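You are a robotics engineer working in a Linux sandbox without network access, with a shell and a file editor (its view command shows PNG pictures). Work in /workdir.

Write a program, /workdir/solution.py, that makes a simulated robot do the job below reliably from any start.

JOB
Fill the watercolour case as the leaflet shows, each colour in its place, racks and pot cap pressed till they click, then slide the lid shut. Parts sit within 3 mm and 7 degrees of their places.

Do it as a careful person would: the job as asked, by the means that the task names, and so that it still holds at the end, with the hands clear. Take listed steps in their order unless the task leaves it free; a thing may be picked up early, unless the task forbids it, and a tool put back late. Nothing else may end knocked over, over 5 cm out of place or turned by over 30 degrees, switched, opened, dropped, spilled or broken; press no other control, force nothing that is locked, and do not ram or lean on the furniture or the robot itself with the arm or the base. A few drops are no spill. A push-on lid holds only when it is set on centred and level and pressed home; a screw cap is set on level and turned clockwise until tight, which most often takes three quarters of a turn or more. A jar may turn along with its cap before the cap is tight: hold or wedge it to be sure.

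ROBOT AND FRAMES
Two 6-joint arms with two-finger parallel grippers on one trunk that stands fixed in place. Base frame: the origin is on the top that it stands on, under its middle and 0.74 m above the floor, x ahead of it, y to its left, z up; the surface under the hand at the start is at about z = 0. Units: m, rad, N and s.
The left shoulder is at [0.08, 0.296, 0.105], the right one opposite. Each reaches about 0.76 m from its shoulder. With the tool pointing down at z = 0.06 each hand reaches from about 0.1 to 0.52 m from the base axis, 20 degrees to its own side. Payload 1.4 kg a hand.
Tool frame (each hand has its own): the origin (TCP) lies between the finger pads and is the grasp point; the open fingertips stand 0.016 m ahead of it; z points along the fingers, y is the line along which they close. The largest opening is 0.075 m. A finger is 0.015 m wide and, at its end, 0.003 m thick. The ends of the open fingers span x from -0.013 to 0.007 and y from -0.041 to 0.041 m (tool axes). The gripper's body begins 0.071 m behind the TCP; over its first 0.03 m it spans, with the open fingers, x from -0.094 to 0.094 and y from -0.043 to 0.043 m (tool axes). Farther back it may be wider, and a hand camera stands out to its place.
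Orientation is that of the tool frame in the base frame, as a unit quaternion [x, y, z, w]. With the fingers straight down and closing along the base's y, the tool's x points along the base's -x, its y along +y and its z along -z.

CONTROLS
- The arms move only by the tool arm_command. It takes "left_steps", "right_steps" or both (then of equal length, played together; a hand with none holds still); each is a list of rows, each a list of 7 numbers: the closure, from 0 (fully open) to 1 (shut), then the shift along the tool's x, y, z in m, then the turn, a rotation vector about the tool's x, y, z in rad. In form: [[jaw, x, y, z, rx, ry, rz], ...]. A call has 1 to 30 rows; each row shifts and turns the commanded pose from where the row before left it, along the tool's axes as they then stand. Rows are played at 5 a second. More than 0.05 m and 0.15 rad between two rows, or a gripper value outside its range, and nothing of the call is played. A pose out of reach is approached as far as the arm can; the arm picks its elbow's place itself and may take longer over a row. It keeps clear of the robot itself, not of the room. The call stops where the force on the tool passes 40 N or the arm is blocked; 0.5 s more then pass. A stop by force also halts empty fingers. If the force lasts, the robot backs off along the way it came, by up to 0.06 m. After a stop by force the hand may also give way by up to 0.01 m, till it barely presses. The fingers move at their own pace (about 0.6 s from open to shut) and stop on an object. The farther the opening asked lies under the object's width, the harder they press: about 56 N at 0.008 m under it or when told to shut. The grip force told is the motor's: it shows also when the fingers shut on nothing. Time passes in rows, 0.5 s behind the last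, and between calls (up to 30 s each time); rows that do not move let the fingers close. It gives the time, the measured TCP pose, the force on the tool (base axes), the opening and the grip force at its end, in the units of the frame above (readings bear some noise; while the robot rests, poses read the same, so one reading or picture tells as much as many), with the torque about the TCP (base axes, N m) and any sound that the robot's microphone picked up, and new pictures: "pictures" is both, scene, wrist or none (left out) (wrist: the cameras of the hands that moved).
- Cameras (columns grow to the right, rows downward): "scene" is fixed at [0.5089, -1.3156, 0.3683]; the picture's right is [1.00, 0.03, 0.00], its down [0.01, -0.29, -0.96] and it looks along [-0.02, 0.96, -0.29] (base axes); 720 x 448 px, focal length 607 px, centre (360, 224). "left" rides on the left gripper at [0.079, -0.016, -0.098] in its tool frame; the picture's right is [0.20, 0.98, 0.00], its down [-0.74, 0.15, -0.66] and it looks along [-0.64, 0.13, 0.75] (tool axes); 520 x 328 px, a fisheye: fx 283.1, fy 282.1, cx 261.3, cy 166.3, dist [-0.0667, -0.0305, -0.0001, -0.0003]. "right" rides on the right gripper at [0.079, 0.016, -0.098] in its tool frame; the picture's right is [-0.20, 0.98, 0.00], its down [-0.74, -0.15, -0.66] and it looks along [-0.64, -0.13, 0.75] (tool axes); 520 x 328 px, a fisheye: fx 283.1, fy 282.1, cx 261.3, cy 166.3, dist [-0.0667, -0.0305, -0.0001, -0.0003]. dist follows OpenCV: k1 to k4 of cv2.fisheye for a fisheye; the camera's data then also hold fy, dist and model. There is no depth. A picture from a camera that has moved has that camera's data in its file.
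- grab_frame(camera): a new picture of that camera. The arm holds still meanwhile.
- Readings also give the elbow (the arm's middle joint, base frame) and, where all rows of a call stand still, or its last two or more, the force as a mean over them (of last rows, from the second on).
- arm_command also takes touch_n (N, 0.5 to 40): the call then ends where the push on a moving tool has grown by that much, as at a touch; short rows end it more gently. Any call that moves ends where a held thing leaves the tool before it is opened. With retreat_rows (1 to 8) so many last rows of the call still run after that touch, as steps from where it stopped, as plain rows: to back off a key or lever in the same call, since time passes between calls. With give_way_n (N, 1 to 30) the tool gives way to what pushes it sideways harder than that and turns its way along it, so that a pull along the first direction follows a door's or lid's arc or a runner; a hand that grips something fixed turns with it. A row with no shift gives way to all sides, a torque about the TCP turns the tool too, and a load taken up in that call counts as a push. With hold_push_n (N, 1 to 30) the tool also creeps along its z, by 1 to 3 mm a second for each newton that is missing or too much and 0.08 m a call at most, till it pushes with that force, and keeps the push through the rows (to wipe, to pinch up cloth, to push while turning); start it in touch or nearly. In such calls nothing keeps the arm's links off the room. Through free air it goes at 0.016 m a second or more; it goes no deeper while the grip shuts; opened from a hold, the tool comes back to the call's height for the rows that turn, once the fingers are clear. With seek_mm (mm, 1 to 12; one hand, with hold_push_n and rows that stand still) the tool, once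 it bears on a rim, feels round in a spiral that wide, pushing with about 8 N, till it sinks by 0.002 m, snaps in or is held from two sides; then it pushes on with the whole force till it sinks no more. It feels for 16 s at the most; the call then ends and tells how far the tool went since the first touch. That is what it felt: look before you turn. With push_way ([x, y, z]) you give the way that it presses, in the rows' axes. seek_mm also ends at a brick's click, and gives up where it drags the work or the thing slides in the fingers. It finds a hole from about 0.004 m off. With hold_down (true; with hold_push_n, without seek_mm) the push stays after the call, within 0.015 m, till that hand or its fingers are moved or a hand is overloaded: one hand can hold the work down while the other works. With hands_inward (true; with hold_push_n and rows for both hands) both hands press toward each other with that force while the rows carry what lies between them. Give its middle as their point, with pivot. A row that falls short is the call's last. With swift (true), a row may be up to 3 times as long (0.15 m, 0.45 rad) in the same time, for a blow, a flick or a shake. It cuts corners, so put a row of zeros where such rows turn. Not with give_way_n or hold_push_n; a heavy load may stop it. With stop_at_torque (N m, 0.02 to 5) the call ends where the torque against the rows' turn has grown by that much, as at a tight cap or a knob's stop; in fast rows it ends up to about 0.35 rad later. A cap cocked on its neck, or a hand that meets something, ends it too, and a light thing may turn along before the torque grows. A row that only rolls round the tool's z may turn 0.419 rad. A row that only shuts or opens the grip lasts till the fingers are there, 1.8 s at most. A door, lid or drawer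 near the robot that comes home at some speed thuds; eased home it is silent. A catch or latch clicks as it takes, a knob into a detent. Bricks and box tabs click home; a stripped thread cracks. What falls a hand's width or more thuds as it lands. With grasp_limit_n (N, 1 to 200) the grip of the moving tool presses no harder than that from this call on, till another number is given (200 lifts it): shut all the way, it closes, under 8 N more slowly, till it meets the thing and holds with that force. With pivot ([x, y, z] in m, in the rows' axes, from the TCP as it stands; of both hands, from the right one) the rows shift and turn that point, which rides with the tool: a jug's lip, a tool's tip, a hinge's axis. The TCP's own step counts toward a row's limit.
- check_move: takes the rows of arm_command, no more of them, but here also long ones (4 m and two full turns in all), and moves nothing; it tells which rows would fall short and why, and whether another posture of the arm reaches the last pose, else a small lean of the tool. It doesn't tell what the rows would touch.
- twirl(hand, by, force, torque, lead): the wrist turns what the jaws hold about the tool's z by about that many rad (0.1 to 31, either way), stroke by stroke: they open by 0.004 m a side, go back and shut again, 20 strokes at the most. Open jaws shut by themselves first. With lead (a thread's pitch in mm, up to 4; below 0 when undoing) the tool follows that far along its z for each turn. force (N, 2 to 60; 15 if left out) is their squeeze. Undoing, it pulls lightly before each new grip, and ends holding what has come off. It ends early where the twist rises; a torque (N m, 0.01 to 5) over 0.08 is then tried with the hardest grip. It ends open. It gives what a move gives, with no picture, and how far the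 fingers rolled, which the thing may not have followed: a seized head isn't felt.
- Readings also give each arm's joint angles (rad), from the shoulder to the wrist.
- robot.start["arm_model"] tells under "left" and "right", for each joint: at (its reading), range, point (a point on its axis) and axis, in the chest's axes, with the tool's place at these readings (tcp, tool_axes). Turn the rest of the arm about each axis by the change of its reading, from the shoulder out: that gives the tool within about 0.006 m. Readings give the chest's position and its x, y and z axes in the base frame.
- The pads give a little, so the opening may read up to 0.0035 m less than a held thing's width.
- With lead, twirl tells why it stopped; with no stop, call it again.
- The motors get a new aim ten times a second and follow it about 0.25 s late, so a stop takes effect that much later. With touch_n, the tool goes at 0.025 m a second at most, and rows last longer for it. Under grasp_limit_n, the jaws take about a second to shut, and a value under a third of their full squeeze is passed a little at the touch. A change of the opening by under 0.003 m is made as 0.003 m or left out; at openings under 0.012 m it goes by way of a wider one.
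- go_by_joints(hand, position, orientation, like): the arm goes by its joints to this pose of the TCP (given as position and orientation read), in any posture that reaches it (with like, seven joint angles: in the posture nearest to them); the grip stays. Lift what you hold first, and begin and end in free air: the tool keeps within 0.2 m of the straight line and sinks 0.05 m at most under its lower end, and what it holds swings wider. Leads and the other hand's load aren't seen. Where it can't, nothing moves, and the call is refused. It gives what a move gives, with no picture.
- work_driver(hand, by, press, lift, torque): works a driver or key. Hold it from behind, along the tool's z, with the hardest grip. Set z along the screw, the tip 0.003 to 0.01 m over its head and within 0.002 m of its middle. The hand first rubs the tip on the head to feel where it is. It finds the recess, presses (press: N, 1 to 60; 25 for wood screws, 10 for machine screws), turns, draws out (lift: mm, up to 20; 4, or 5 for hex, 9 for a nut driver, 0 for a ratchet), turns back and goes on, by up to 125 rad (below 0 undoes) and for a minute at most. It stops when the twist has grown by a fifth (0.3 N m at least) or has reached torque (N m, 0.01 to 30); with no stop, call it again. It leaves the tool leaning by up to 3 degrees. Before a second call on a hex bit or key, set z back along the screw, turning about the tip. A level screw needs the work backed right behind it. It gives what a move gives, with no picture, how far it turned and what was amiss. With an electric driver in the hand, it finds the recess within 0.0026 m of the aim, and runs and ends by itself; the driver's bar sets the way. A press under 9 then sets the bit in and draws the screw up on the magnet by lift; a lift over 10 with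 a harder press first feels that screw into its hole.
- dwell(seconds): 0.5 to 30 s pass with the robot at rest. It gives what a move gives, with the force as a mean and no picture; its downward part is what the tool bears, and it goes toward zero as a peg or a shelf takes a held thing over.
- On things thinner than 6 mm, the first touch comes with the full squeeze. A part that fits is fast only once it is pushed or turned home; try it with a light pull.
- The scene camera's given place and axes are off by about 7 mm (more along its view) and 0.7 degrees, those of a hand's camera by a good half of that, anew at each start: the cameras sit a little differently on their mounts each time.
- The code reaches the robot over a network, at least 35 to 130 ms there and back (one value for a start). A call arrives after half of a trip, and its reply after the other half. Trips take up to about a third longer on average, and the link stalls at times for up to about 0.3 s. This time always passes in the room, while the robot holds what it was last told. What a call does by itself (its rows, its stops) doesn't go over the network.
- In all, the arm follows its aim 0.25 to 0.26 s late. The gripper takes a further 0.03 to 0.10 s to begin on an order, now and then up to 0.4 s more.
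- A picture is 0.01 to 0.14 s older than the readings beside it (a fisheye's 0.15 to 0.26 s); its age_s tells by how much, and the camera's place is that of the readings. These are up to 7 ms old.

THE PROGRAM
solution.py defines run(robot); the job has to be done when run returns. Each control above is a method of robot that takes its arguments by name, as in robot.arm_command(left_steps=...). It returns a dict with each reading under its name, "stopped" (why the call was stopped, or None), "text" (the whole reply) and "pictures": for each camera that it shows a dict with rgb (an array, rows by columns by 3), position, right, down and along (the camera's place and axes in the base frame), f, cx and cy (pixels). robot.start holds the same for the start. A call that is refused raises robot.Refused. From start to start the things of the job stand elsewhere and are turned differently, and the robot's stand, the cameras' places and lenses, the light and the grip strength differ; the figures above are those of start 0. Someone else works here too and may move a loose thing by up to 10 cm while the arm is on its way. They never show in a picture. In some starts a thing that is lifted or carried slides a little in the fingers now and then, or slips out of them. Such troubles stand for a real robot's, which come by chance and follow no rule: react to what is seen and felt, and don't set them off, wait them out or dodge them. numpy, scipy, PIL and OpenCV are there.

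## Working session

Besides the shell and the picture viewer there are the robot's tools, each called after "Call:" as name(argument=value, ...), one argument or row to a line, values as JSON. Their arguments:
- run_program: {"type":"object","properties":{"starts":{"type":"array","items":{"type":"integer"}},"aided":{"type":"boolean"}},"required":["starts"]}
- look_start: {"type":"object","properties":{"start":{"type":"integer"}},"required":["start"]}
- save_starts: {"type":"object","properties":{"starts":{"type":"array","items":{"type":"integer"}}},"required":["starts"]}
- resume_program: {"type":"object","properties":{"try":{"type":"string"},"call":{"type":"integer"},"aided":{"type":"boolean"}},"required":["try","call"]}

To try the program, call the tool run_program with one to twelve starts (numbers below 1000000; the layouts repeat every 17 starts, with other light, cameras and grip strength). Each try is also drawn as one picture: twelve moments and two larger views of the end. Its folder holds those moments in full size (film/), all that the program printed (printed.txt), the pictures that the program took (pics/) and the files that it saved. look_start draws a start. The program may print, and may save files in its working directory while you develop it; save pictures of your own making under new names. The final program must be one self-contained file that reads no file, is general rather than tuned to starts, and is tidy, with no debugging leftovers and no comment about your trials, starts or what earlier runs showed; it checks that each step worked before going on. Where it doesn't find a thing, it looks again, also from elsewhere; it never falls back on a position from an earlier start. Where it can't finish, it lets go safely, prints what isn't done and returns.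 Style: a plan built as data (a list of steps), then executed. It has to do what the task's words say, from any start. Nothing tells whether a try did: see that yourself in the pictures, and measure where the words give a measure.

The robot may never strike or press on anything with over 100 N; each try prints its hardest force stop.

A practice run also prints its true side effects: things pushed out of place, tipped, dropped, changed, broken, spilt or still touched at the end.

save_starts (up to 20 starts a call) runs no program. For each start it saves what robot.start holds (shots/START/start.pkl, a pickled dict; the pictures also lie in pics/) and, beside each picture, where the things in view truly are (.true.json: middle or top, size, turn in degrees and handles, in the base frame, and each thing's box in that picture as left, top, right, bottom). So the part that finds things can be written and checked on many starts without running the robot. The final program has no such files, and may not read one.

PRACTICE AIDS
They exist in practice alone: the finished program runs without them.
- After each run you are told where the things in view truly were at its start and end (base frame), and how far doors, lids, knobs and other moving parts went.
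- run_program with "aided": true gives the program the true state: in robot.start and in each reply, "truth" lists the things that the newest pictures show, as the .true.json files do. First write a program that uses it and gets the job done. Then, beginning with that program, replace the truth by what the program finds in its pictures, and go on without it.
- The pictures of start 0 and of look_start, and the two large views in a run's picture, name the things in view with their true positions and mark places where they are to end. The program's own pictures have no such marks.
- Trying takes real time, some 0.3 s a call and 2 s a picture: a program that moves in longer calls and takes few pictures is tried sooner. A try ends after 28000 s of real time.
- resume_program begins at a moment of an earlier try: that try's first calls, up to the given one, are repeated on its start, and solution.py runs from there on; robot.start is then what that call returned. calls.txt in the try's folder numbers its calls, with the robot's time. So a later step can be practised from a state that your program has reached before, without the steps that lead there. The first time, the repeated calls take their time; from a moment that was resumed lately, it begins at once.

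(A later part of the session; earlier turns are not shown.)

```bash
cd /workdir && mkdir -p bak/1 && cp src/*.py bak/1/ && cat > src/c_scene.py <<'E'


# ---------------------------------------------------------------- large things by their colour
# The bench frame lies mid-way along the leaflet's foot, with x pointing to the wall behind it.

BOARD_PLACES = [shift(-0.185, 0.3), shift(-0.185, -0.3)]


def grey_gain(rgb, usable):
    """Gains that make the commonest greyish colour of a picture, the table's, neutral."""
    pixels = cv2.blur(rgb.astype(np.float32), (3, 3))[usable] + 4
    pixels = pixels[(pixels.min(1) > 45) & (pixels.max(1) < 235)]
    chroma = np.log(pixels[:, ::2] / pixels[:, 1:2])
    middle = np.array([-0.05, -0.03])
    for width in (0.2, 0.12, 0.06, 0.06):
        middle = np.average(chroma, 0, np.exp(-0.5 * (norm(chroma - middle) / width) ** 2) + 1e-9)
    return np.exp([-middle[0], 0, -middle[1]])


def pattern(view, mask, corners, margin, place=np.eye(4)):
    """A mask, points a margin (mm) inside and outside a flat four-cornered thing, and their weights."""
    a, b, _, d = corners
    edges = margin / norm(b - a), margin / norm(d - a)
    us, vs = (np.linspace(e, 1 - e, 6) for e in edges)
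    spots = [(u, v, 1 / 36) for u in us for v in vs]
    spots += [(u, v, -1 / 24) for u in us for v in (-edges[1], 1 + edges[1])]
    spots += [(u, v, -1 / 24) for v in vs for u in (-edges[0], 1 + edges[0])]
    points = apply(place, MM * np.array([a + u * (b - a) + v * (d - a) for u, v, _ in spots]))
    return view, cv2.GaussianBlur(np.float32(mask) - 0.3, (0, 0), 2), points, np.array(spots)[:, 2]


def best_place(patterns, near, reach, step, turn, turn_step):
    """The level pose round near at which the patterns score best, and that score."""
    offsets = np.arange(-int(reach / step), int(reach / step) + 1) * step
    grid = apply(near, np.c_[(*combinations(offsets, offsets, 0),)])
    best = (None, -np.inf)
    for yaw in yaw_of(near) + np.arange(-turn, turn + 1e-6, turn_step) * DEG:
        scores = 0
        for view, mask, points, weights in patterns:
            pixels = view.project(grid[:, None] + apply(rot_z(yaw), points))
            scores = scores + (sample(mask, pixels) * view.sees(pixels)) @ weights
        if scores.max() > best[1]:
            best = (flat(*grid[scores.argmax(), :2], yaw), scores.max())
    return best


def paper_mask(view, dim, bright):
    """Where a picture is as bright as paper, with print on it or without."""
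    grey = view.tone.mean(2)
    closed = cv2.morphologyEx(grey, cv2.MORPH_CLOSE, np.ones((15, 15), np.uint8))
    return ramp(closed, dim, bright) * ramp(cv2.blur(closed - grey, (21, 21)), -0.6, 0.6)


def find_bench(view):
    """The bench's pose, from the white leaflet and the two blue boards in front of it."""
    paper = paper_mask(view, *np.percentile(view.tone.mean(2), (70, 98)))
    blue = ramp(-warmth(view.tone), 0.12, 0.3)
    patterns = [pattern(view, paper, leaflet_corners(), 30)]
    patterns += [pattern(view, blue, rectangle(*BOARD_SIZE, BOARD_HEIGHT), 26, place) for place in BOARD_PLACES]
    T, _ = best_place(patterns, shift(0.5), 0.6, 0.03, 90, 5)
    T, score = best_place(patterns, T, 0.03, 0.005, 4, 1)
    return T if score > 0.7 else None


def find_leaflet(views, near, table):
    """The bench's pose from close pictures of the leaflet; table(view) is the table's tone in one."""
    masks = [(view, paper_mask(view, 1.03 * table(view), 1.2 * table(view))) for view in views if table(view)]
    for margin, reach, turn in ((25, 0.06, 6), (10, 0.024, 3), (5, 0.008, 1)):
        patterns = [pattern(view, mask, leaflet_corners(), margin) for view, mask in masks]
        near, score = best_place(patterns, near, reach, reach / 4.01, turn, turn / 2)
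    return near, score


def find_case(views, near, reach):
    """The pose of the wooden case, right or turned end for end, and how well it showed."""
    corners = rectangle(CASE_LENGTH, CASE_WIDTH, CASE_HEIGHT / 2)
    patterns = [pattern(view, ramp(warmth(view.tone), 0.15, 0.35), corners, 22) for view in views]
    T, _ = best_place(patterns, near, reach, 0.03, 90, 15)
    return best_place(patterns, T, 0.024, 0.008, 12, 4)
E
cat > dbg2.py <<'E'
from dbg import *
import os
PATH={s:f'runs/{"009" if s in (0,3,8,9,10,13) else "010"}_start{s}/survey.pkl' for s in range(17)}
def load(s):
    D=pickle.load(open(PATH.get(s,s),'rb'));arms=[Arm(Stub(D['start']),n) for n in('left','right')];A={a.name:a for a in arms}
    room=Room(arms,D['bench']);views=[];truth=[]
    def add(ts):
        for t in ts or []:
            if not any(u['name']==t['name'] and norm(np.array(u['centre'])-t['centre'])<.004 for u in truth): truth.append(t)
    add(D['start'].get('truth'))
    for e in D['log']:
        a=A[e['arm']];o=[b for b in arms if b is not a][0]
        a.motor,a.way,a.gap=e['motor'],e['way'],e['gap'];o.motor=e['other'] if 'other' in e else e['motors'][o.name]
        a.robot.grab_frame=lambda camera:{'pictures':{camera:e['pic']}}
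        views.append(room.look(a));add(e['truth'])
    for a in arms: a.robot=None
    return D,room,views,truth
E
python3 - <<'E'
p='/workdir/src/d_arm.py';s=open(p).read()
i=s.index('    def look(self):')
s=s[:i]+'''    def look(self, bodies):
        """A picture, in which the balls bodies stand in the way."""
        view = View(self.robot.grab_frame(camera=self.name)["pictures"][self.name])
        view.arm, view.motor, view.way, view.gap, view.bodies = self, self.motor, self.way, self.gap, bodies
        self.locate(view)
        self.mask(view)
        return view

    def locate(self, view):
        view.tool = forward(self.root, self.joints(view.motor, view.way))
        view.T = view.tool @ self.mount

    def mask(self, view):
        view.balance(self.gain)
        fingers = view.cover([apply(view.tool, hull) for hull in finger_hulls(view.gap)], 3)
        view.blocked = view.off_lens | fingers | view.cover_balls(view.bodies)
'''
open(p,'w').write(s)
p='/workdir/src/g_room.py';s=open(p).read()
s=s.replace('''        other = next(other for other in self.arms if other is not arm)
''','').replace('ball_gap(whole, other.outline())','ball_gap(whole, self.other(arm).outline())')
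s=s.replace('''    def ground(self''','''    def other(self, arm):
        return self.arms[1 - self.arms.index(arm)]

    def look(self, arm):
        return arm.look(np.vstack([MAST_BALLS, arm_balls(arm.root, arm.q)[0], self.other(arm).balls()]))

    def ground(self''')
open(p,'w').write(s)
p='/workdir/src/h_survey.py';s=open(p).read()
s=s.replace('views.append(arm.look())','views.append(room.look(arm))')
s+='''

def table_tone(room, view):
    """How bright the bare table is in a picture, or None if too little of it shows."""
    points = bench_points(room) * (1, 1, 0)
    pixels = view.project(points[room.ground(points, 0.015) == 0])
    tones = sample(view.tone, pixels)[view.sees(pixels)]
    tones = tones[np.abs(warmth(tones)) < 0.2]
    return np.percentile(tones.mean(1), 65) if len(tones) > 7 else None


def showing(views, point, least=0.0):
    """The views that show a point, the best first."""
    return sorted((view for view in views if worth(view, point) > least), key=lambda view: -worth(view, point))


def calibrate(room, views):
    """Work out the arms' errors and where the boards, the case and the leaflet stand."""
    calibration = Calibration(room.arms)
    room.boards = [calibration.add(Landmark(room.bench @ place, board_outline, board_wire)) for place in BOARD_PLACES]

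    def refine(landmarks, *passes):
        for coarse in passes:
            for view in views:
                view.arm.locate(view)
                for landmark in landmarks:
                    calibration.sight(view, landmark, coarse)
            calibration.solve(5)
        for view in views:
            view.arm.locate(view)
            view.arm.mask(view)

    for arm in room.arms:
        own = [view for view in views if view.arm is arm]
        if own:
            arm.gain = grey_gain(np.vstack([view.rgb for view in own]), np.vstack([~view.blocked for view in own]))
        for view in own[:6]:
            arm.locate(view)
            calibration.sight(view, None)
            calibration.solve(1)
    refine([])
    refine(room.boards, True, True)
    middle = room.bench @ shift(-0.25)
    T, score = find_case(showing(views, middle[:3, 3])[:8], middle, 0.21)
    if score < 1:
        raise Trouble("the case was not found")
    room.case = calibration.add(Landmark(T, case_outline, case_wire, (0.02, 0.02, 0.1)))
    refine(room.boards + [room.case], True, True)
    room.case.T = calibration.guesses[-1] = open_end(room.case.T, views)
    refine(room.boards + [room.case], False, False)
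    T, score = find_leaflet(views, room.bench, lambda view: table_tone(room, view))
    if score > 1:
        room.bench, room.doubt = T, 0.008
    return calibration


def open_end(T, views):
    """Of a pose of the case and the same turned end for end, the one that fits the pictures."""
    def agreement(T):
        fits = [fit(view, case_wire, T, (0.003,) * 3 + (0.01,) * 3) for view in showing(views, T[:3, 3])[:5]]
        return sum(found.score * found.count for found in fits)
    return max(T, T @ rot_z(np.pi), key=agreement)
'''
open(p,'w').write(s)
E
./build.sh; cat > t10.py <<'E'
from dbg2 import *
import lib
ims=[]
for s in map(int,sys.argv[1:]):
    D,room,views,truth=load(s);t=time.time()
    v=View(D['start']['pictures']['scene']);v.balance(grey_gain(v.rgb,~v.blocked));v.blocked|=v.cover_balls(np.vstack([Arm(Stub(D['start']),n).balls() for n in('left','right')]+[MAST_BALLS]))
    room.bench=b0=find_bench(v);t1=time.time()-t
    f0,f1=lib.find_leaflet,lib.find_case;sc=[]
    def spy(f): 
        def g(*a): r=f(*a);sc.append(round(r[1],1));return r
        return g
    lib.find_leaflet,lib.find_case=spy(f0),spy(f1)
    C=calibrate(room,views);lib.find_leaflet,lib.find_case=f0,f1
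    tc=[t for t in truth if t['name']=='watercolour case'];Tc=flat(*tc[0]['centre'][:2],tc[0]['yaw']*DEG)
    print(s,'%.1f %.1f'%(t1,time.time()-t),len(tc),'case',fmt(inv(Tc)@room.case.T),'bench',fmt(b0),fmt(room.bench),sc,'n',len(C.misfits),'bad',sum(m>30 for m in C.misfits.values()))
    for v in views: v._tone=None
    pickle.dump((room,views,truth,C),open(f'cal{s}.pkl','wb'))
E
python3 t10.py 0 1 2 3 4 5 6 7 8 & python3 t10.py 9 10 11 12 13 14 15 16; wait
```

```text
9 0.8 5.6 1 case (-5.5 18.6 0.0 y2.8 t0.0) bench (530.0 255.0 0.0 y1.0 t0.0) (529.1 253.0 0.0 y3.5 t0.0) [np.float64(3.4), np.float64(2.0)] n 48 bad 0
10 0.8 4.5 1 case (-2.3 0.3 0.0 y-0.3 t0.0) bench (579.4 -183.5 0.0 y45.0 t0.0) (573.0 -160.3 0.0 y44.0 t0.0) [np.float64(2.5), np.float64(1.2)] n 37 bad 0
11 0.7 5.9 1 case (22.9 -11.0 0.0 y0.3 t0.0) bench (520.0 235.0 0.0 y1.0 t0.0) (519.7 229.2 0.0 y-0.0 t0.0) [np.float64(3.8), np.float64(1.8)] n 51 bad 0
0 0.8 4.9 1 case (4.1 5.6 0.0 y0.5 t0.0) bench (526.2 -206.8 0.0 y49.0 t0.0) (526.2 -206.8 0.0 y49.0 t0.0) [np.float64(2.0), np.float64(0.5)] n 34 bad 0
1 0.8 4.8 1 case (-12.2 3.0 0.0 y-0.5 t0.0) bench (556.5 -139.4 0.0 y45.0 t0.0) (611.2 -210.2 0.0 y44.0 t0.0) [np.float64(3.2), np.float64(1.4)] n 37 bad 0
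2 0.7 6.7 1 case (8.6 -7.1 0.0 y1.3 t0.0) bench (515.0 -85.0 0.0 y-1.0 t0.0) (535.6 -56.4 0.0 y0.5 t0.0) [np.float64(5.1), np.float64(1.7)] n 63 bad 3
3 0.8 4.0 1 case (4.9 -1.6 0.0 y0.5 t0.0) bench (567.1 -150.0 0.0 y47.0 t0.0) (562.5 -141.7 0.0 y45.5 t0.0) [np.float64(1.9), np.float64(1.0)] n 35 bad 0
4 0.7 4.3 1 case (-1.6 5.0 0.0 y1.0 t0.0) bench (566.4 -172.3 0.0 y48.0 t0.0) (566.4 -172.3 0.0 y48.0 t0.0) [np.float64(1.7), np.float64(0.7)] n 36 bad 0
5 0.7 4.6 1 case (5.7 5.0 0.0 y0.4 t0.0) bench (560.0 -142.9 0.0 y47.0 t0.0) (563.1 -129.9 0.0 y46.0 t0.0) [np.float64(1.5), np.float64(1.1)] n 38 bad 0
6 0.8 5.0 1 case (-22.2 1.8 0.0 y0.2 t0.0) bench (572.3 -146.5 0.0 y47.0 t0.0) (598.7 -160.3 0.0 y44.5 t0.0) [np.float64(1.5), np.float64(1.7)] n 40 bad 1
7 0.8 6.1 1 case (-3.1 7.4 0.0 y-0.7 t0.0) bench (475.0 -220.0 0.0 y2.0 t0.0) (494.6 -205.6 0.0 y1.0 t0.0) [np.float64(3.2), np.float64(1.5)] n 53 bad 1
8 0.6 5.4 1 case (57.9 54.9 0.0 y-90.5 t0.0) bench (550.0 210.9 0.0 y-5.0 t0.0) (544.2 170.0 0.0 y-7.0 t0.0) [np.float64(2.8), np.float64(1.1)] n 40 bad 0Traceback (most recent call last):
  File "/workdir/t10.py", line 13, in <module>
    C=calibrate(room,views);lib.find_leaflet,lib.find_case=f0,f1
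  File "/workdir/lib.py", line 1266, in calibrate
    raise Trouble("the case was not found")
lib.Trouble: the case was not found
```

```bash
cd /workdir && cat > t11.py <<'E'
from dbg2 import *
ims=[]
for s in map(int,sys.argv[1:]):
    D,room,views,truth=load(s)
    try: calibrate(room,views)
    except Trouble as e: print(e)
    mid=apply(room.bench,(-.25,0,0))
    for v in showing(views,mid)[:2]+showing(views,apply(room.bench,(.0,0,.0)))[:2]:
        im=np.uint8(np.clip(v.tone[...,::-1]**2,0,255)).copy();im[v.blocked]//=2
        if room.case: overlay(im,v,case_wire,room.case.T)
        overlay(im,v,leaflet_wire,room.bench,col=(0,0,255))
        t=table_tone(room,v) or 12
        m=np.uint8(255*np.dstack([paper_mask(v,1.03*t,1.2*t),0*v.blocked,ramp(warmth(v.tone),.15,.35)]))
        ims+=[cv2.resize(im,None,fx=.75,fy=.75),cv2.resize(m,None,fx=.75,fy=.75)]
sheet(ims,4)
E
python3 t11.py 8 12 1
```

```text
the case was not found
```

View /workdir/pics/a.png

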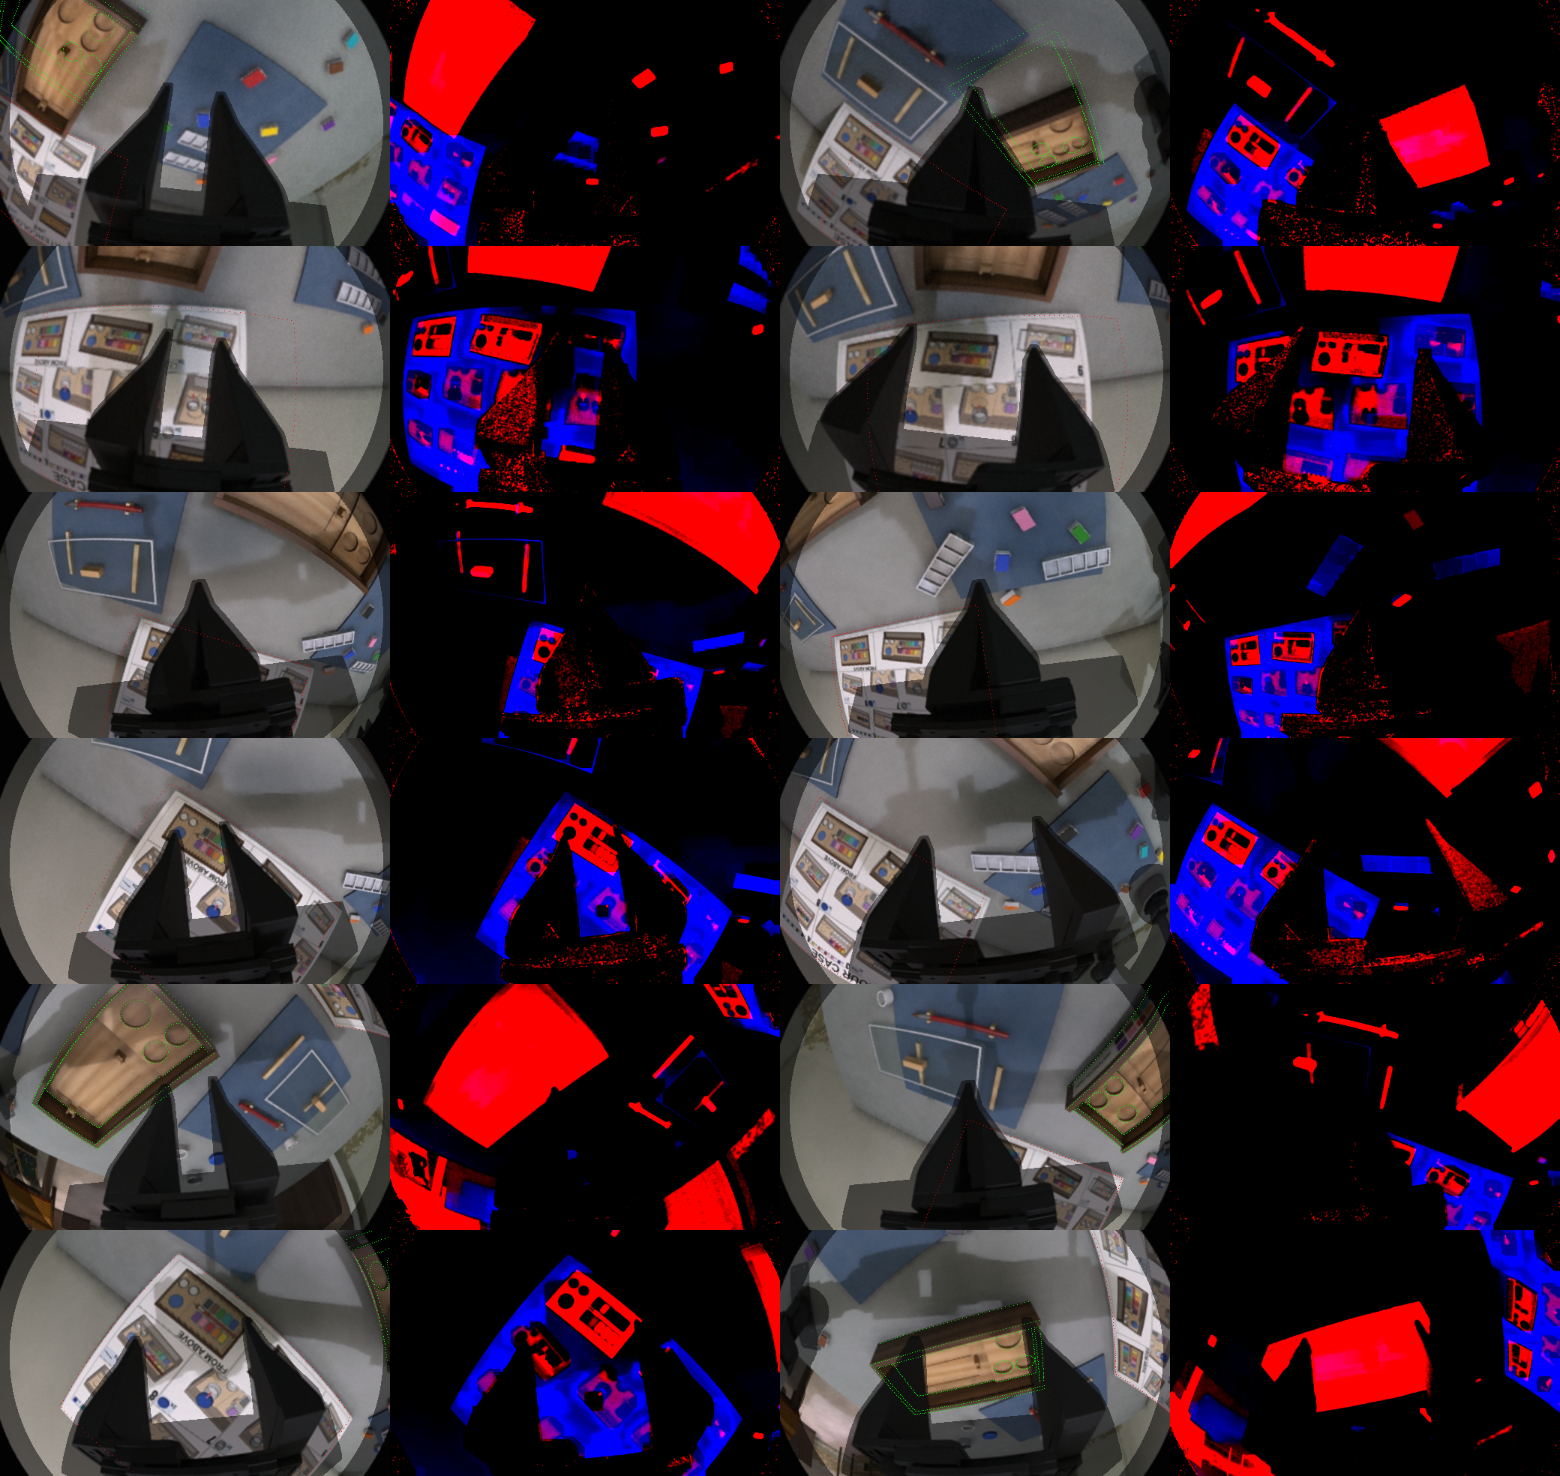

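```bash
cd /workdir && python3 - <<'E'
p='/workdir/src/c_scene.py';s=open(p).read()
s=s[:s.index('def pattern(')]+'''def worth(view, points):
    """From 0 to 1, how good a look a view has at points."""
    rays = view.eye - points
    return view.sees(view.project(points)) * ramp(norm(rays), 0.6, 0.25) * ramp(unit(rays)[..., 2], 0.4, 0.95) ** 2


def best_place(score_of, T, xs, ys, degrees):
    """Of the shifts and turns of T, the pose that scores best, and its score."""
    poses = T @ flat(*combinations(xs, ys, np.multiply(degrees, DEG)))
    scores = np.concatenate([score_of(poses[first:first + 4000]) for first in range(0, len(poses), 4000)])
    return poses[scores.argmax()], scores.max()


def around(reach, step):
    return np.linspace(-reach, reach, 2 * round(reach / step) + 1)


def quad_marks(corners):
    """Points inside and just outside a flat four-cornered thing, with weights that tell them apart."""
    a, b, _, d = corners
    marks = np.linspace(0.08, 0.92, 6)
    spots = [(u, v, 1 / 36) for u in marks for v in marks]
    spots += [(*p, -1 / 24) for m in marks for e in (-0.1, 1.1) for p in ((m, e), (e, m))]
    return MM * np.array([a + u * (b - a) + v * (d - a) for u, v, _ in spots]), np.array(spots)[:, 2]


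def find_bench(view):
    """The bench's pose from the scene camera, by the white leaflet and the two blue boards before it."""
    grey = view.tone.mean(2)
    paper = cv2.morphologyEx(grey, cv2.MORPH_CLOSE, np.ones((15, 15), np.uint8))
    paper = ramp(paper, *np.percentile(grey, (70, 98))) * ramp(cv2.blur(paper - grey, (21, 21)), -0.6, 0.6)
    blue = ramp(-warmth(view.tone), 0.12, 0.3)
    paper, blue = (cv2.GaussianBlur(np.float32(image) - 0.3, (0, 0), 2.5) for image in (paper, blue))
    patterns = [(paper, np.eye(4), *quad_marks(leaflet_corners()))]
    patterns += [(blue, place, *quad_marks(rectangle(*BOARD_SIZE, BOARD_HEIGHT))) for place in BOARD_PLACES]

    def match(poses):
        total = 0
        for image, place, points, weights in patterns:
            pixels = view.project(apply(poses @ place, points))
            total = total + (sample(image, pixels) * view.sees(pixels)) @ weights
        return total

    T, _ = best_place(match, shift(0.5), around(0.39, 0.03), around(0.69, 0.03), around(90, 5))
    T, score = best_place(match, T, around(0.03, 0.005), around(0.03, 0.005), around(4, 1))
    return T if score > 0.7 else None


def find_leaflet(views, T):
    """The bench's pose, from the leaflet's white border in close pictures; None if that doesn't show."""
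    corners = leaflet_corners()
    wire = loop(corners, BRIGHT, 14)
    inward = 0.004 * np.cross(unit(np.cross(corners[1] - corners[0], corners[3] - corners[0])), wire[:, 3:6])

    def contrast(poses):
        total = 0
        for view in views:
            inner, outer = (view.project(apply(poses, wire[:, :3] + way)) for way in (inward, -inward))
            white, beside = sample(view.tone, inner), sample(view.tone, outer)
            rise = ramp(white.min(-1) - beside.max(-1), 0.3, 1.5) * ramp(np.abs(warmth(beside)), 0.3, 0.2)
            total = total + (rise * view.sees(inner) * view.sees(outer)).sum(-1)
        return total

    T, _ = best_place(contrast, T, around(0.06, 0.004), 0, around(7, 1))
    T, _ = best_place(contrast, T, 0, around(0.08, 0.003), 0)
    T, score = best_place(contrast, T, around(0.004, 0.002), around(0.004, 0.002), around(1, 0.5))
    return T if score > 40 else None


def find_case(views, bench):
    """About where the wooden case stands, maybe end for end; None if it doesn't show."""
    step = 0.006
    x, y = np.meshgrid(np.arange(-0.58, 0, step), np.arange(-0.45, 0.45, step))
    points = apply(bench, np.dstack([x, y, 0 * x + MM * CASE_HEIGHT / 2]))
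    weights = [worth(view, points) for view in views]
    wood = sum(w * ramp(warmth(sample(view.tone, view.project(points))), 0.15, 0.35) for view, w in zip(views, weights))
    wood = np.uint8(wood > 0.4 * sum(weights) + 0.01)
    for how, size in ((cv2.MORPH_CLOSE, 3), (cv2.MORPH_OPEN, 5)):
        wood = cv2.morphologyEx(wood, how, np.ones((size, size)))
    for blob in cv2.findContours(wood, cv2.RETR_EXTERNAL, cv2.CHAIN_APPROX_SIMPLE)[0]:
        (u, v), sides, degrees = cv2.minAreaRect(blob)
        if np.abs(np.sort(sides) * step / 2 - (MM * CASE_WIDTH, MM * CASE_LENGTH)).max() < 0.03:
            return bench @ flat(x[0, 0] + u * step, y[0, 0] + v * step, (degrees + 90 * (sides[0] < sides[1])) * DEG)
    return None
'''
open(p,'w').write(s)
p='/workdir/src/f_parts.py';s=open(p).read()
s=s[:s.index('def worth(')]+s[s.index('class Mosaic'):]
open(p,'w').write(s)
p='/workdir/src/h_survey.py';s=open(p).read()
s=s[:s.index('def table_tone')]+s[s.index('def showing'):]
s=s.replace('''    middle = room.bench @ shift(-0.25)
    T, score = find_case(showing(views, middle[:3, 3])[:8], middle, 0.21)
    if score < 1:
''','''    T = find_case(views, room.bench)
    if T is None:
''').replace('''    T, score = find_leaflet(views, room.bench, lambda view: table_tone(room, view))
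    if score > 1:
''','''    T = find_leaflet(views, room.bench)
    if T is not None:
''')
open(p,'w').write(s)
E
./build.sh; cat > t10.py <<'E'
from dbg2 import *
import lib
for s in map(int,sys.argv[1:]):
    D,room,views,truth=load(s);t=time.time()
    v=View(D['start']['pictures']['scene']);v.balance(grey_gain(v.rgb,~v.blocked));v.blocked|=v.cover_balls(np.vstack([Arm(Stub(D['start']),n).balls() for n in('left','right')]+[MAST_BALLS]))
    room.bench=b0=find_bench(v);t1=time.time()-t
    f0=lib.best_place;sc=[]
    def spy(f): 
        def g(*a): r=f(*a);sc.append(int(r[1]));return r
        return g
    lib.best_place=spy(f0)
    C=calibrate(room,views);lib.best_place=f0
    tc=[t for t in truth if t['name']=='watercolour case'];Tc=flat(*tc[0]['centre'][:2],tc[0]['yaw']*DEG)
    a=views[0].arm;d=room.case.T[:2,3]-Tc[:2,3];u=unit(Tc[:2,3]-a.root[:2]);k=len(C.doubt)-3;cv=C.covariance[k:k+2,k:k+2];w=np.array([-u[1],u[0]])
    print(s,'%.1f'%(time.time()-t),'case rad %.1f(%.1f) tan %.1f(%.1f) yaw %.1f'%(d@u*1e3,np.sqrt(u@cv@u)*1e3,d@w*1e3,np.sqrt(w@cv@w)*1e3,yaw_of(inv(Tc)@room.case.T)/DEG),'bench',fmt(b0),fmt(room.bench),sc[-1],'n',len(C.misfits),'bad',sum(m>30 for m in C.misfits.values()))
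    for v in views: v._tone=None
    pickle.dump((room,views,truth,C),open(f'cal{s}.pkl','wb'))
E
python3 t10.py 0 1 2 3 4 5 6 7 8 >o1 & python3 t10.py 9 10 11 12 13 14 15 16 >o2; wait; cat o1 o2
```

```text
0 5.1 case rad -5.1(0.6) tan 4.0(7.5) yaw 0.5 bench (536.4 -202.3 0.0 y48.0 t0.0) (518.6 -101.5 0.0 y43.0 t0.0) 95 n 34 bad 0
1 4.7 case rad -11.2(0.6) tan -7.3(7.3) yaw -0.8 bench (574.1 -150.0 0.0 y45.0 t0.0) (609.3 -211.2 0.0 y43.0 t0.0) 278 n 37 bad 0
2 6.8 case rad -1.0(0.5) tan 10.7(0.7) yaw 1.3 bench (520.0 -85.0 0.0 y-2.0 t0.0) (533.5 -56.0 0.0 y0.5 t0.0) 357 n 62 bad 3
3 4.1 case rad 1.1(0.7) tan 4.3(7.4) yaw 0.4 bench (567.1 -150.0 0.0 y46.0 t0.0) (562.8 -143.1 0.0 y46.0 t0.0) 211 n 35 bad 0
4 4.1 case rad 2.8(0.6) tan 3.7(7.2) yaw 0.8 bench (570.9 -182.6 0.0 y49.0 t0.0) (529.8 -101.8 0.0 y48.5 t0.0) 161 n 36 bad 0
5 4.2 case rad 1.6(0.6) tan 6.9(7.1) yaw 0.3 bench (563.5 -146.5 0.0 y47.0 t0.0) (563.9 -133.1 0.0 y46.5 t0.0) 241 n 38 bad 0
6 4.8 case rad 22.2(0.7) tan -1.9(8.9) yaw 0.1 bench (586.5 -160.6 0.0 y47.0 t0.0) (600.2 -160.7 0.0 y44.0 t0.0) 248 n 40 bad 1
7 5.2 case rad 7.7(0.5) tan -2.2(0.8) yaw -0.7 bench (480.0 -230.0 0.0 y1.0 t0.0) (495.2 -207.1 0.0 y1.5 t0.0) 292 n 53 bad 1
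8 4.9 case rad 3.1(0.6) tan -5.6(1.6) yaw -1.1 bench (555.9 220.4 0.0 y-5.0 t0.0) (540.1 147.5 0.0 y-3.0 t0.0) 194 n 50 bad 1
9 5.9 case rad -16.4(0.6) tan 10.4(1.0) yaw 2.8 bench (525.0 260.0 0.0 y1.0 t0.0) (529.2 255.1 0.0 y2.5 t0.0) 313 n 48 bad 0
10 4.7 case rad -1.0(0.6) tan -2.1(7.3) yaw -0.3 bench (575.9 -180.0 0.0 y45.0 t0.0) (576.0 -160.3 0.0 y44.0 t0.0) 272 n 37 bad 0
11 6.3 case rad -25.2(0.5) tan -4.3(1.1) yaw 0.4 bench (530.0 235.0 0.0 y0.0 t0.0) (524.1 232.0 0.0 y0.5 t0.0) 314 n 51 bad 0
12 4.5 case rad 3.7(0.6) tan -3.7(6.7) yaw -0.7 bench (590.0 -180.0 0.0 y44.0 t0.0) (580.3 -167.4 0.0 y44.0 t0.0) 263 n 37 bad 0
13 5.5 case rad 4.6(0.6) tan 4.4(0.8) yaw -0.1 bench (555.0 135.0 0.0 y0.0 t0.0) (549.0 129.1 0.0 y1.0 t0.0) 318 n 50 bad 1
14 4.4 case rad -0.4(0.5) tan 2.8(5.2) yaw -0.1 bench (515.0 -310.0 0.0 y2.0 t0.0) (541.0 -267.5 0.0 y-0.5 t0.0) 222 n 38 bad 1
15 4.4 case rad 2.8(0.6) tan 2.5(8.2) yaw 0.5 bench (567.1 -135.9 0.0 y46.0 t0.0) (549.1 -131.7 0.0 y43.5 t0.0) 171 n 36 bad 0
16 4.0 case rad 9.6(0.6) tan 1.2(6.4) yaw -0.4 bench (556.5 -176.5 0.0 y46.0 t0.0) (586.9 -164.8 0.0 y45.0 t0.0) 172 n 34 bad 0
```

```bash
cd /workdir && cat > t12.py <<'E'
from dbg2 import *
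ims=[]
for s in map(int,sys.argv[1:]):
    room,views,truth,C=pickle.load(open(f'cal{s}.pkl','rb'));D=pickle.load(open(PATH[s],'rb'))
    print(s,D['start']['chest position'],[np.round(a.errors*1000) for a in room.arms if a.errors.any()])
    tc=[t for t in truth if t['name']=='watercolour case'][0];Tc=flat(*tc['centre'][:2],tc['yaw']*DEG)
    for v in showing(views,Tc[:3,3])[:2]+showing(views,room.boards[0].T[:3,3])[:1]:
        im=canvas(v);overlay(im,v,case_wire,room.case.T);overlay(im,v,leaflet_wire,room.bench,col=(0,0,255))
        for b in room.boards: overlay(im,v,board_wire,b.T)
        for t in truth:
            u,r=v.project(np.array(t['centre'])).astype(int);cv2.circle(im,(int(u),int(r)),2,(255,0,255),-1)
        ims.append(im)
sheet(ims,3)
E
python3 t12.py 11 6 9 0
```

```text
11 [0.0, -0.0002, 0.1051] [array([20., -1., 17., 96., -5., 38., -6., -7., 10.,  1., -0.,  5., -4.,  4.,  8.]), array([ -1., -10.,  -7.,  96.,  12.,  19.,  54.,  -2.,   1.,   3.,  -0.,   2.,   2.,   0.,  -1.])]
6 [0.0001, 0.0, 0.1051] [array([ 11.,   1., -29., -63., -22.,   8.,   7.,   4.,   2.,   1.,   3.,   6.,   4.,  -6.,   1.])]
9 [0.0002, 0.0, 0.105] [array([48.,  8., -1., 74., 16., 48., -8., -6., -2.,  5., -4., -1., 10., -1.,  3.]), array([ 62.,   8., -39.,  -9., -52., -22.,  16.,  -4.,  -1.,   4.,  -0.,  -2.,  -0.,  -2.,  -9.])]
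0 [0.0001, -0.0001, 0.105] [array([ -8.,  14., -24.,  44.,  57.,   2., -14.,  -1.,  -9.,   5.,  -3.,   1.,   5.,  -1.,  -8.])]
```

View /workdir/pics/a.png

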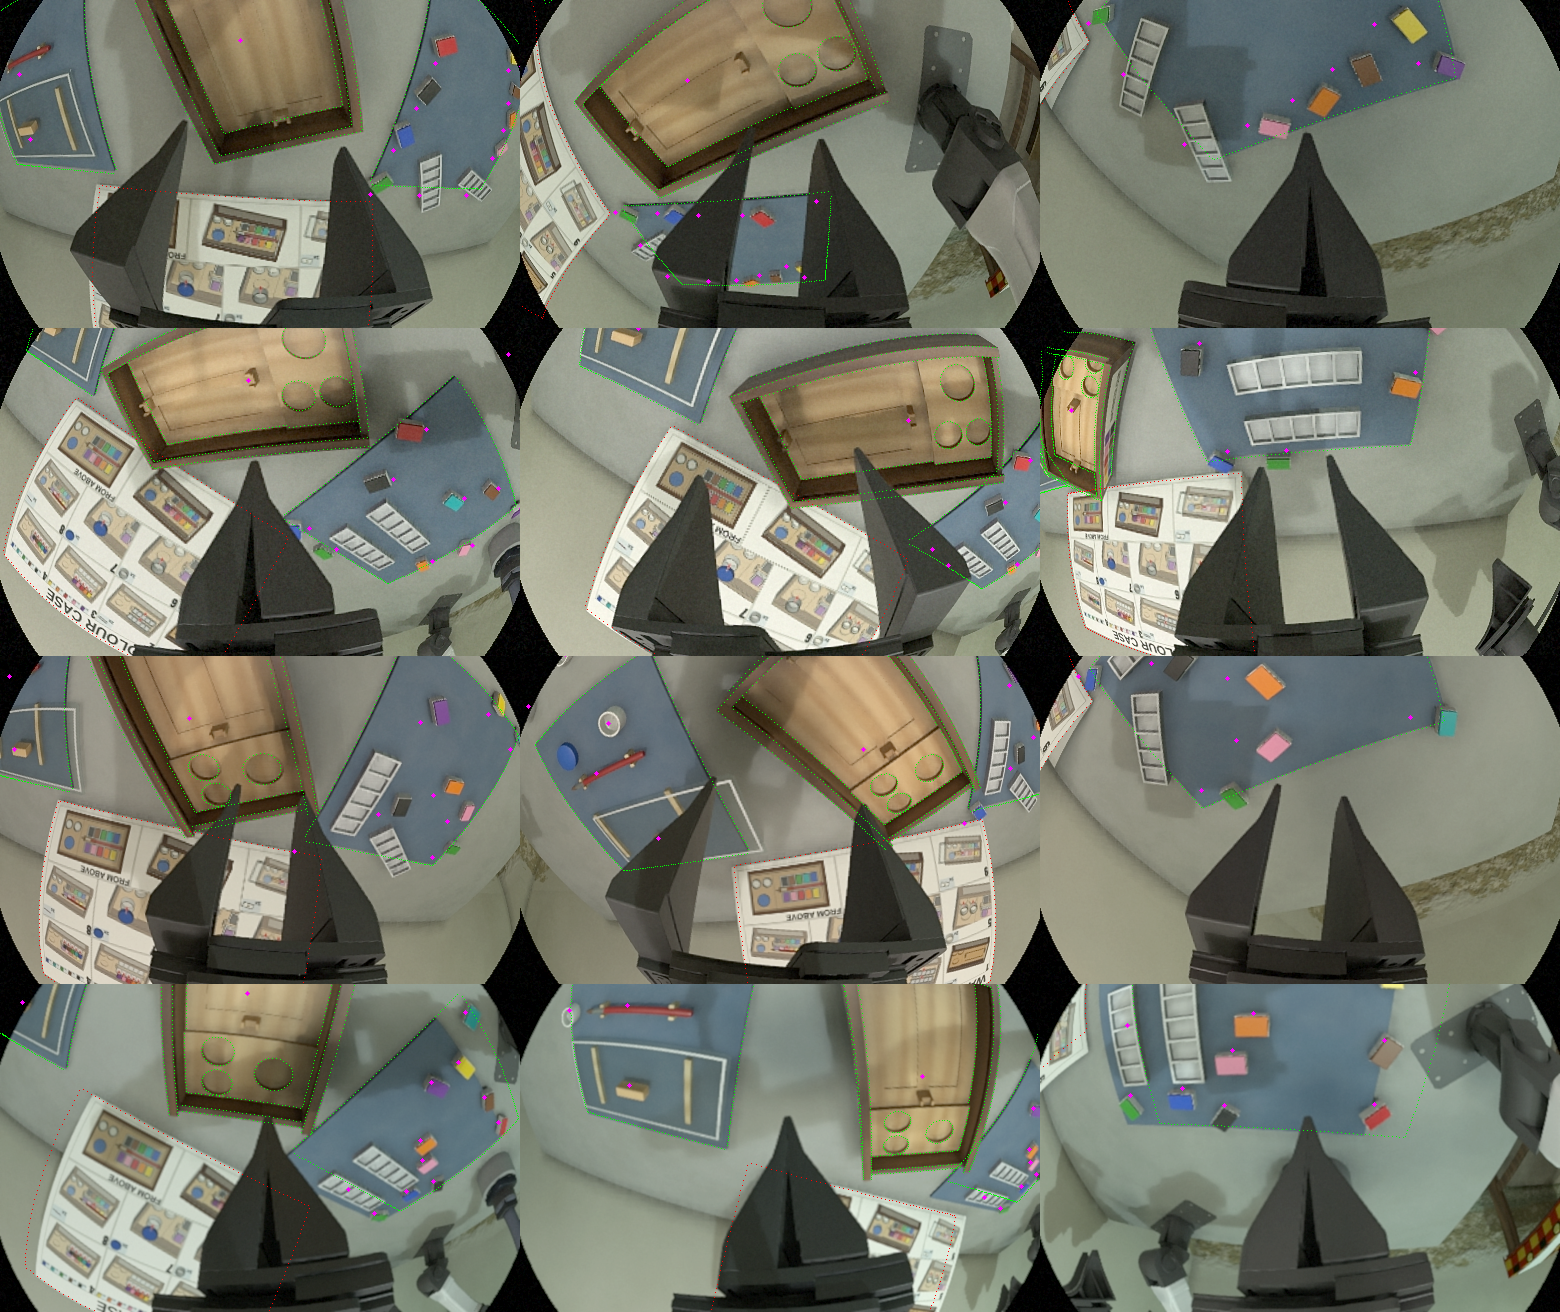

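```bash
cd /workdir && cat > t13.py <<'E'
from dbg2 import *
ims=[]
for s in map(int,sys.argv[1:]):
    room,views,truth,C=pickle.load(open(f'cal{s}.pkl','rb'))
    u,v=np.meshgrid(np.arange(.3,-.3,-.0012),np.arange(.2,-.04,-.0012));P=apply(room.bench,np.dstack([v*.481,u,v*.877]))
    acc=np.zeros(u.shape+(3,));W=np.zeros(u.shape)+1e-9
    for x in views:
        w=x.sees(x.project(P))/norm(P-x.eye)**8;acc+=sample(x.tone,x.project(P))*w[...,None];W+=w
    im=np.uint8(np.clip((acc/W[...,None])[...,::-1]**2,0,255)).copy()
    cv2.rectangle(im,(int((.3-.2115)/.0012),-5),(int((.3+.2115)/.0012),int(.2/.0012)),(0,0,255));cv2.putText(im,str(s),(3,15),0,.6,(0,255,0))
    ims.append(im)
sheet(ims,3)
E
python3 t13.py $(seq 0 16)
```

```text
(no output)
```

View /workdir/pics/a.png

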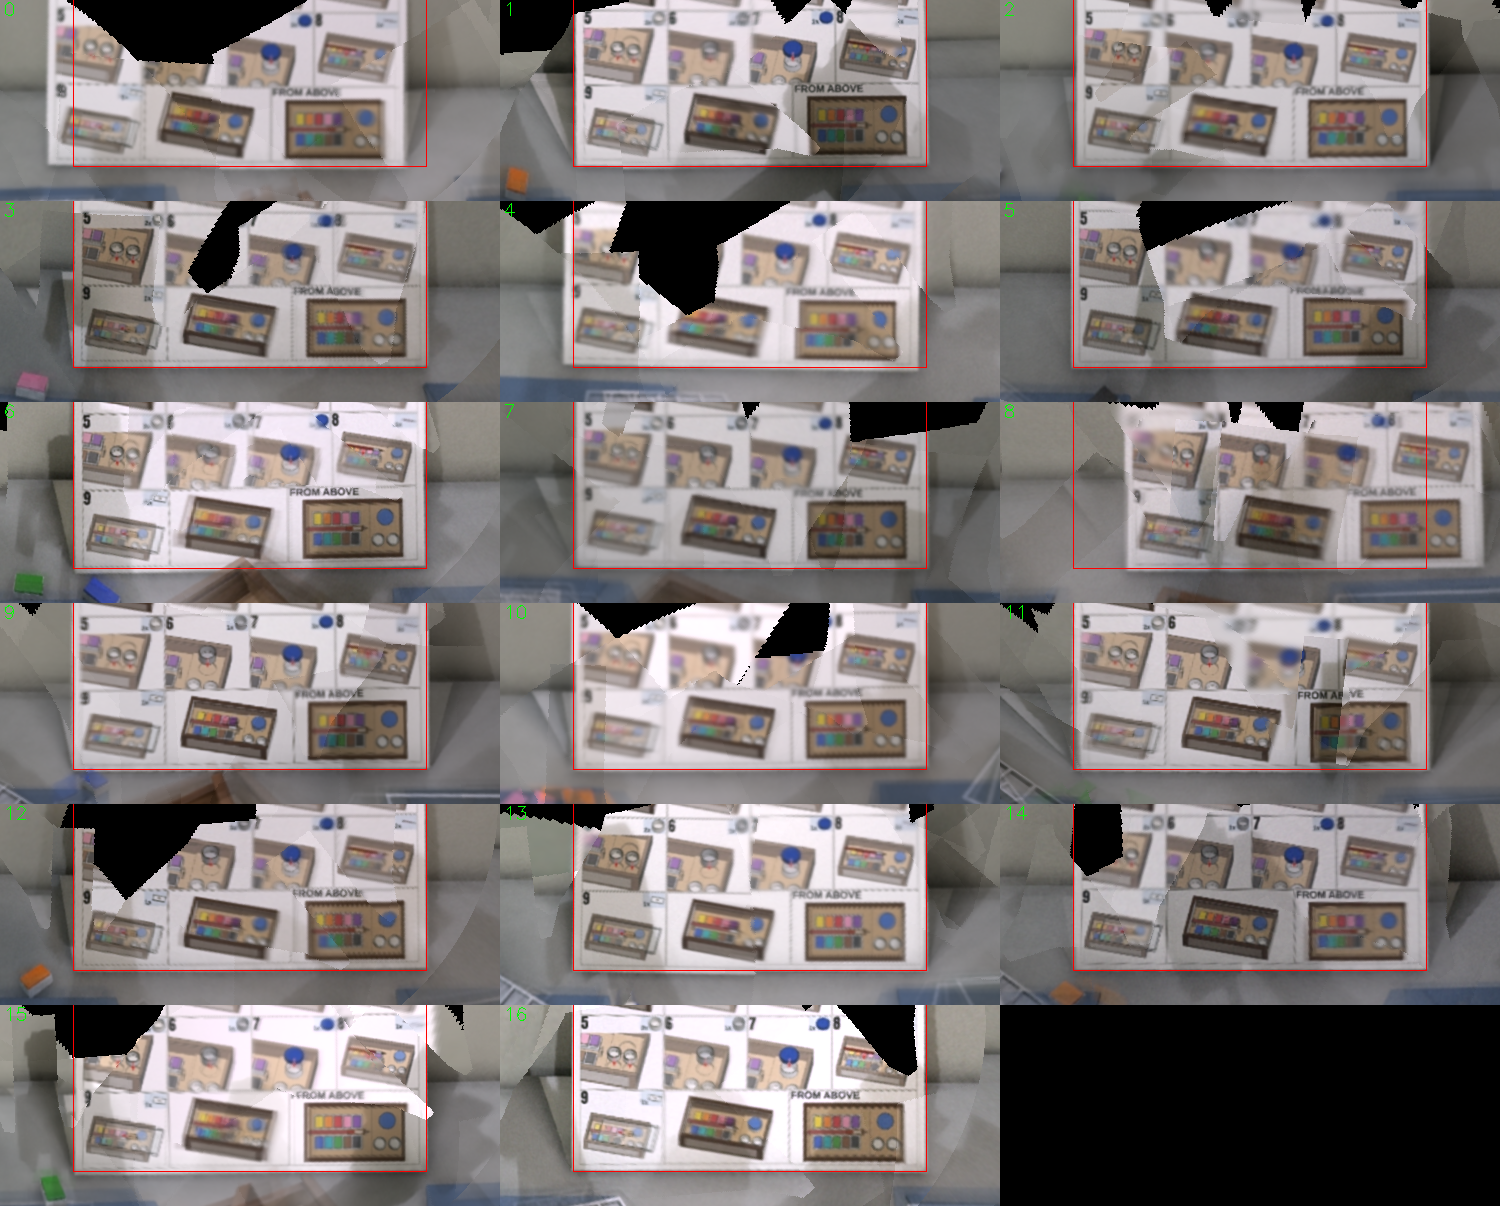

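```bash
cd /workdir && python3 - <<'E'
p='/workdir/src/c_scene.py';s=open(p).read()
s=s.replace('''    T, _ = best_place(contrast, T, 0, around(0.08, 0.003), 0)
''','''    T, _ = best_place(contrast, T, 0, around(0.18, 0.003), 0)
''').replace("""The bench's pose, from the leaflet's white border in close pictures; None if that doesn't show.""","""The leaflet's pose, from its white border in close pictures; None if that doesn't show.""")
s=s.replace("# The bench frame lies mid-way along the leaflet's foot, with x","# The bench frame lies about mid-way along the leaflet's foot, with x")
open(p,'w').write(s)
p='/workdir/src/g_room.py';s=open(p).read()
s=s.replace('''        self.arms, self.bench, self.doubt = arms, bench, 0.035
''','''        self.arms, self.bench = arms, bench
        self.leaflet, self.leaflet_doubt = bench, (0.035, 0.15)
''')
s=s.replace('''        x, y, z = np.moveaxis(apply(inv(self.bench), balls[..., :3]), -1, 0)
        back, top = MM * np.array(LEAFLET_TOP)
        leaflet = np.max([(z * back - x * top) / np.hypot(back, top), np.abs(y) - MM * LEAFLET_WIDTH, z - top], 0)
        gap = (np.minimum(leaflet, WALL - x) - balls[..., 3]).min(-1) - self.doubt
        return np.minimum(gap, ball_gap(balls, MAST_BALLS) - 0.004)
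''','''        x, y, z = np.moveaxis(apply(inv(self.leaflet), balls[..., :3]), -1, 0)
        (back, top), (depth, width) = MM * np.array(LEAFLET_TOP), self.leaflet_doubt
        leaflet = np.max([(z * back - x * top) / np.hypot(back, top) - depth, np.abs(y) - MM * LEAFLET_WIDTH - width, z - top - depth], 0)
        wall = WALL - apply(inv(self.bench), balls[..., :3])[..., 0]
        return np.minimum((np.minimum(leaflet, wall) - balls[..., 3]).min(-1), ball_gap(balls, MAST_BALLS) - 0.004)
''').replace('WALL = 0.205','WALL = 0.17')
open(p,'w').write(s)
p='/workdir/src/h_survey.py';s=open(p).read()
s=s.replace("room.bench, room.doubt = T, 0.008","room.leaflet, room.leaflet_doubt = T, (0.005, 0.005)")
open(p,'w').write(s)
E
./build.sh; sed -i 's/fmt(room.bench)/fmt(inv(b0)@room.leaflet)/' t10.py; python3 t10.py 0 1 2 3 4 5 6 7 8 >o1 & python3 t10.py 9 10 11 12 13 14 15 16 >o2; wait; cat o1 o2 | cut -d' ' -f1,15-
cat > t14.py <<'E'
from t7 import *
S,cl=alldata();ims=[]
truth=S[13][3];t=[t for t in truth if t['name']=='travel brush'][0];T=flat(*t['centre'][:2],t['yaw']*DEG,.018)
vs=sorted(cl[27:],key=lambda v:-worth(v,T[:3,3])*(1+worth(v,apply(T,(.07,0,0))))*(1+worth(v,apply(T,(-.07,0,0)))))[:3]
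for v in vs:
    x,y=np.meshgrid(np.arange(-.1,.1,.00014),np.arange(.017,-.017,-.00014));P=apply(T,np.dstack([x,y,0*x]))
    im=np.uint8(np.clip(sample(v.tone,v.project(P),cv2.INTER_CUBIC)[...,::-1]*18,0,255)).copy()
    for k in range(-90,91,10): u=int((k+100)/.14);cv2.line(im,(u,0),(u,12 if k else 30),(0,0,255))
    for k in (-5,5): u=int((17-k)/.14);cv2.line(im,(0,u),(1500,u),(0,255,0))
    print(apply(inv(T),v.eye));ims.append(im)
sheet(ims,1)
E
python3 t14.py
```

```text
0 t0.0) (63.1 103.8 0.0 y-5.5 t0.0) 149 n 34 bad 0
1 t0.0) (-18.4 -69.0 0.0 y-2.0 t0.0) 278 n 37 bad 0
2 t0.0) (12.4 29.9 0.0 y2.5 t0.0) 358 n 62 bad 3
3 t0.0) (2.0 8.0 0.0 y-0.0 t0.0) 212 n 35 bad 0
4 t0.0) (32.0 95.0 0.0 y-1.0 t0.0) 192 n 36 bad 0
5 t0.0) (10.0 9.0 0.0 y-0.5 t0.0) 241 n 38 bad 0
6 t0.0) (9.3 -10.1 0.0 y-3.0 t0.0) 248 n 40 bad 1
7 t0.0) (15.6 20.9 0.0 y0.0 t0.0) 292 n 53 bad 1
8 t0.0) (-9.2 -138.0 0.0 y2.5 t0.0) 318 n 50 bad 1
9 t0.0) (4.1 -5.0 0.0 y1.5 t0.0) 313 n 48 bad 0
10 t0.0) (12.0 12.0 0.0 y-0.5 t0.0) 272 n 37 bad 0
11 t0.0) (-5.9 -3.0 0.0 y0.5 t0.0) 315 n 51 bad 0
12 t0.0) (1.7 16.0 0.0 y0.0 t0.0) 264 n 37 bad 0
13 t0.0) (-6.0 -6.0 0.0 y1.0 t0.0) 318 n 50 bad 1
14 t0.0) (27.4 41.0 0.0 y-2.5 t0.0) 223 n 38 bad 1
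15 t0.0) (-9.4 17.1 0.0 y-2.5 t0.0) 172 n 36 bad 0
16 t0.0) (29.5 -13.9 0.0 y-1.0 t0.0) 172 n 34 bad 0
[ 0.0885 -0.0025  0.1772]
[ 0.0148 -0.0867  0.1694]
[ 0.0157 -0.1056  0.1433]
```

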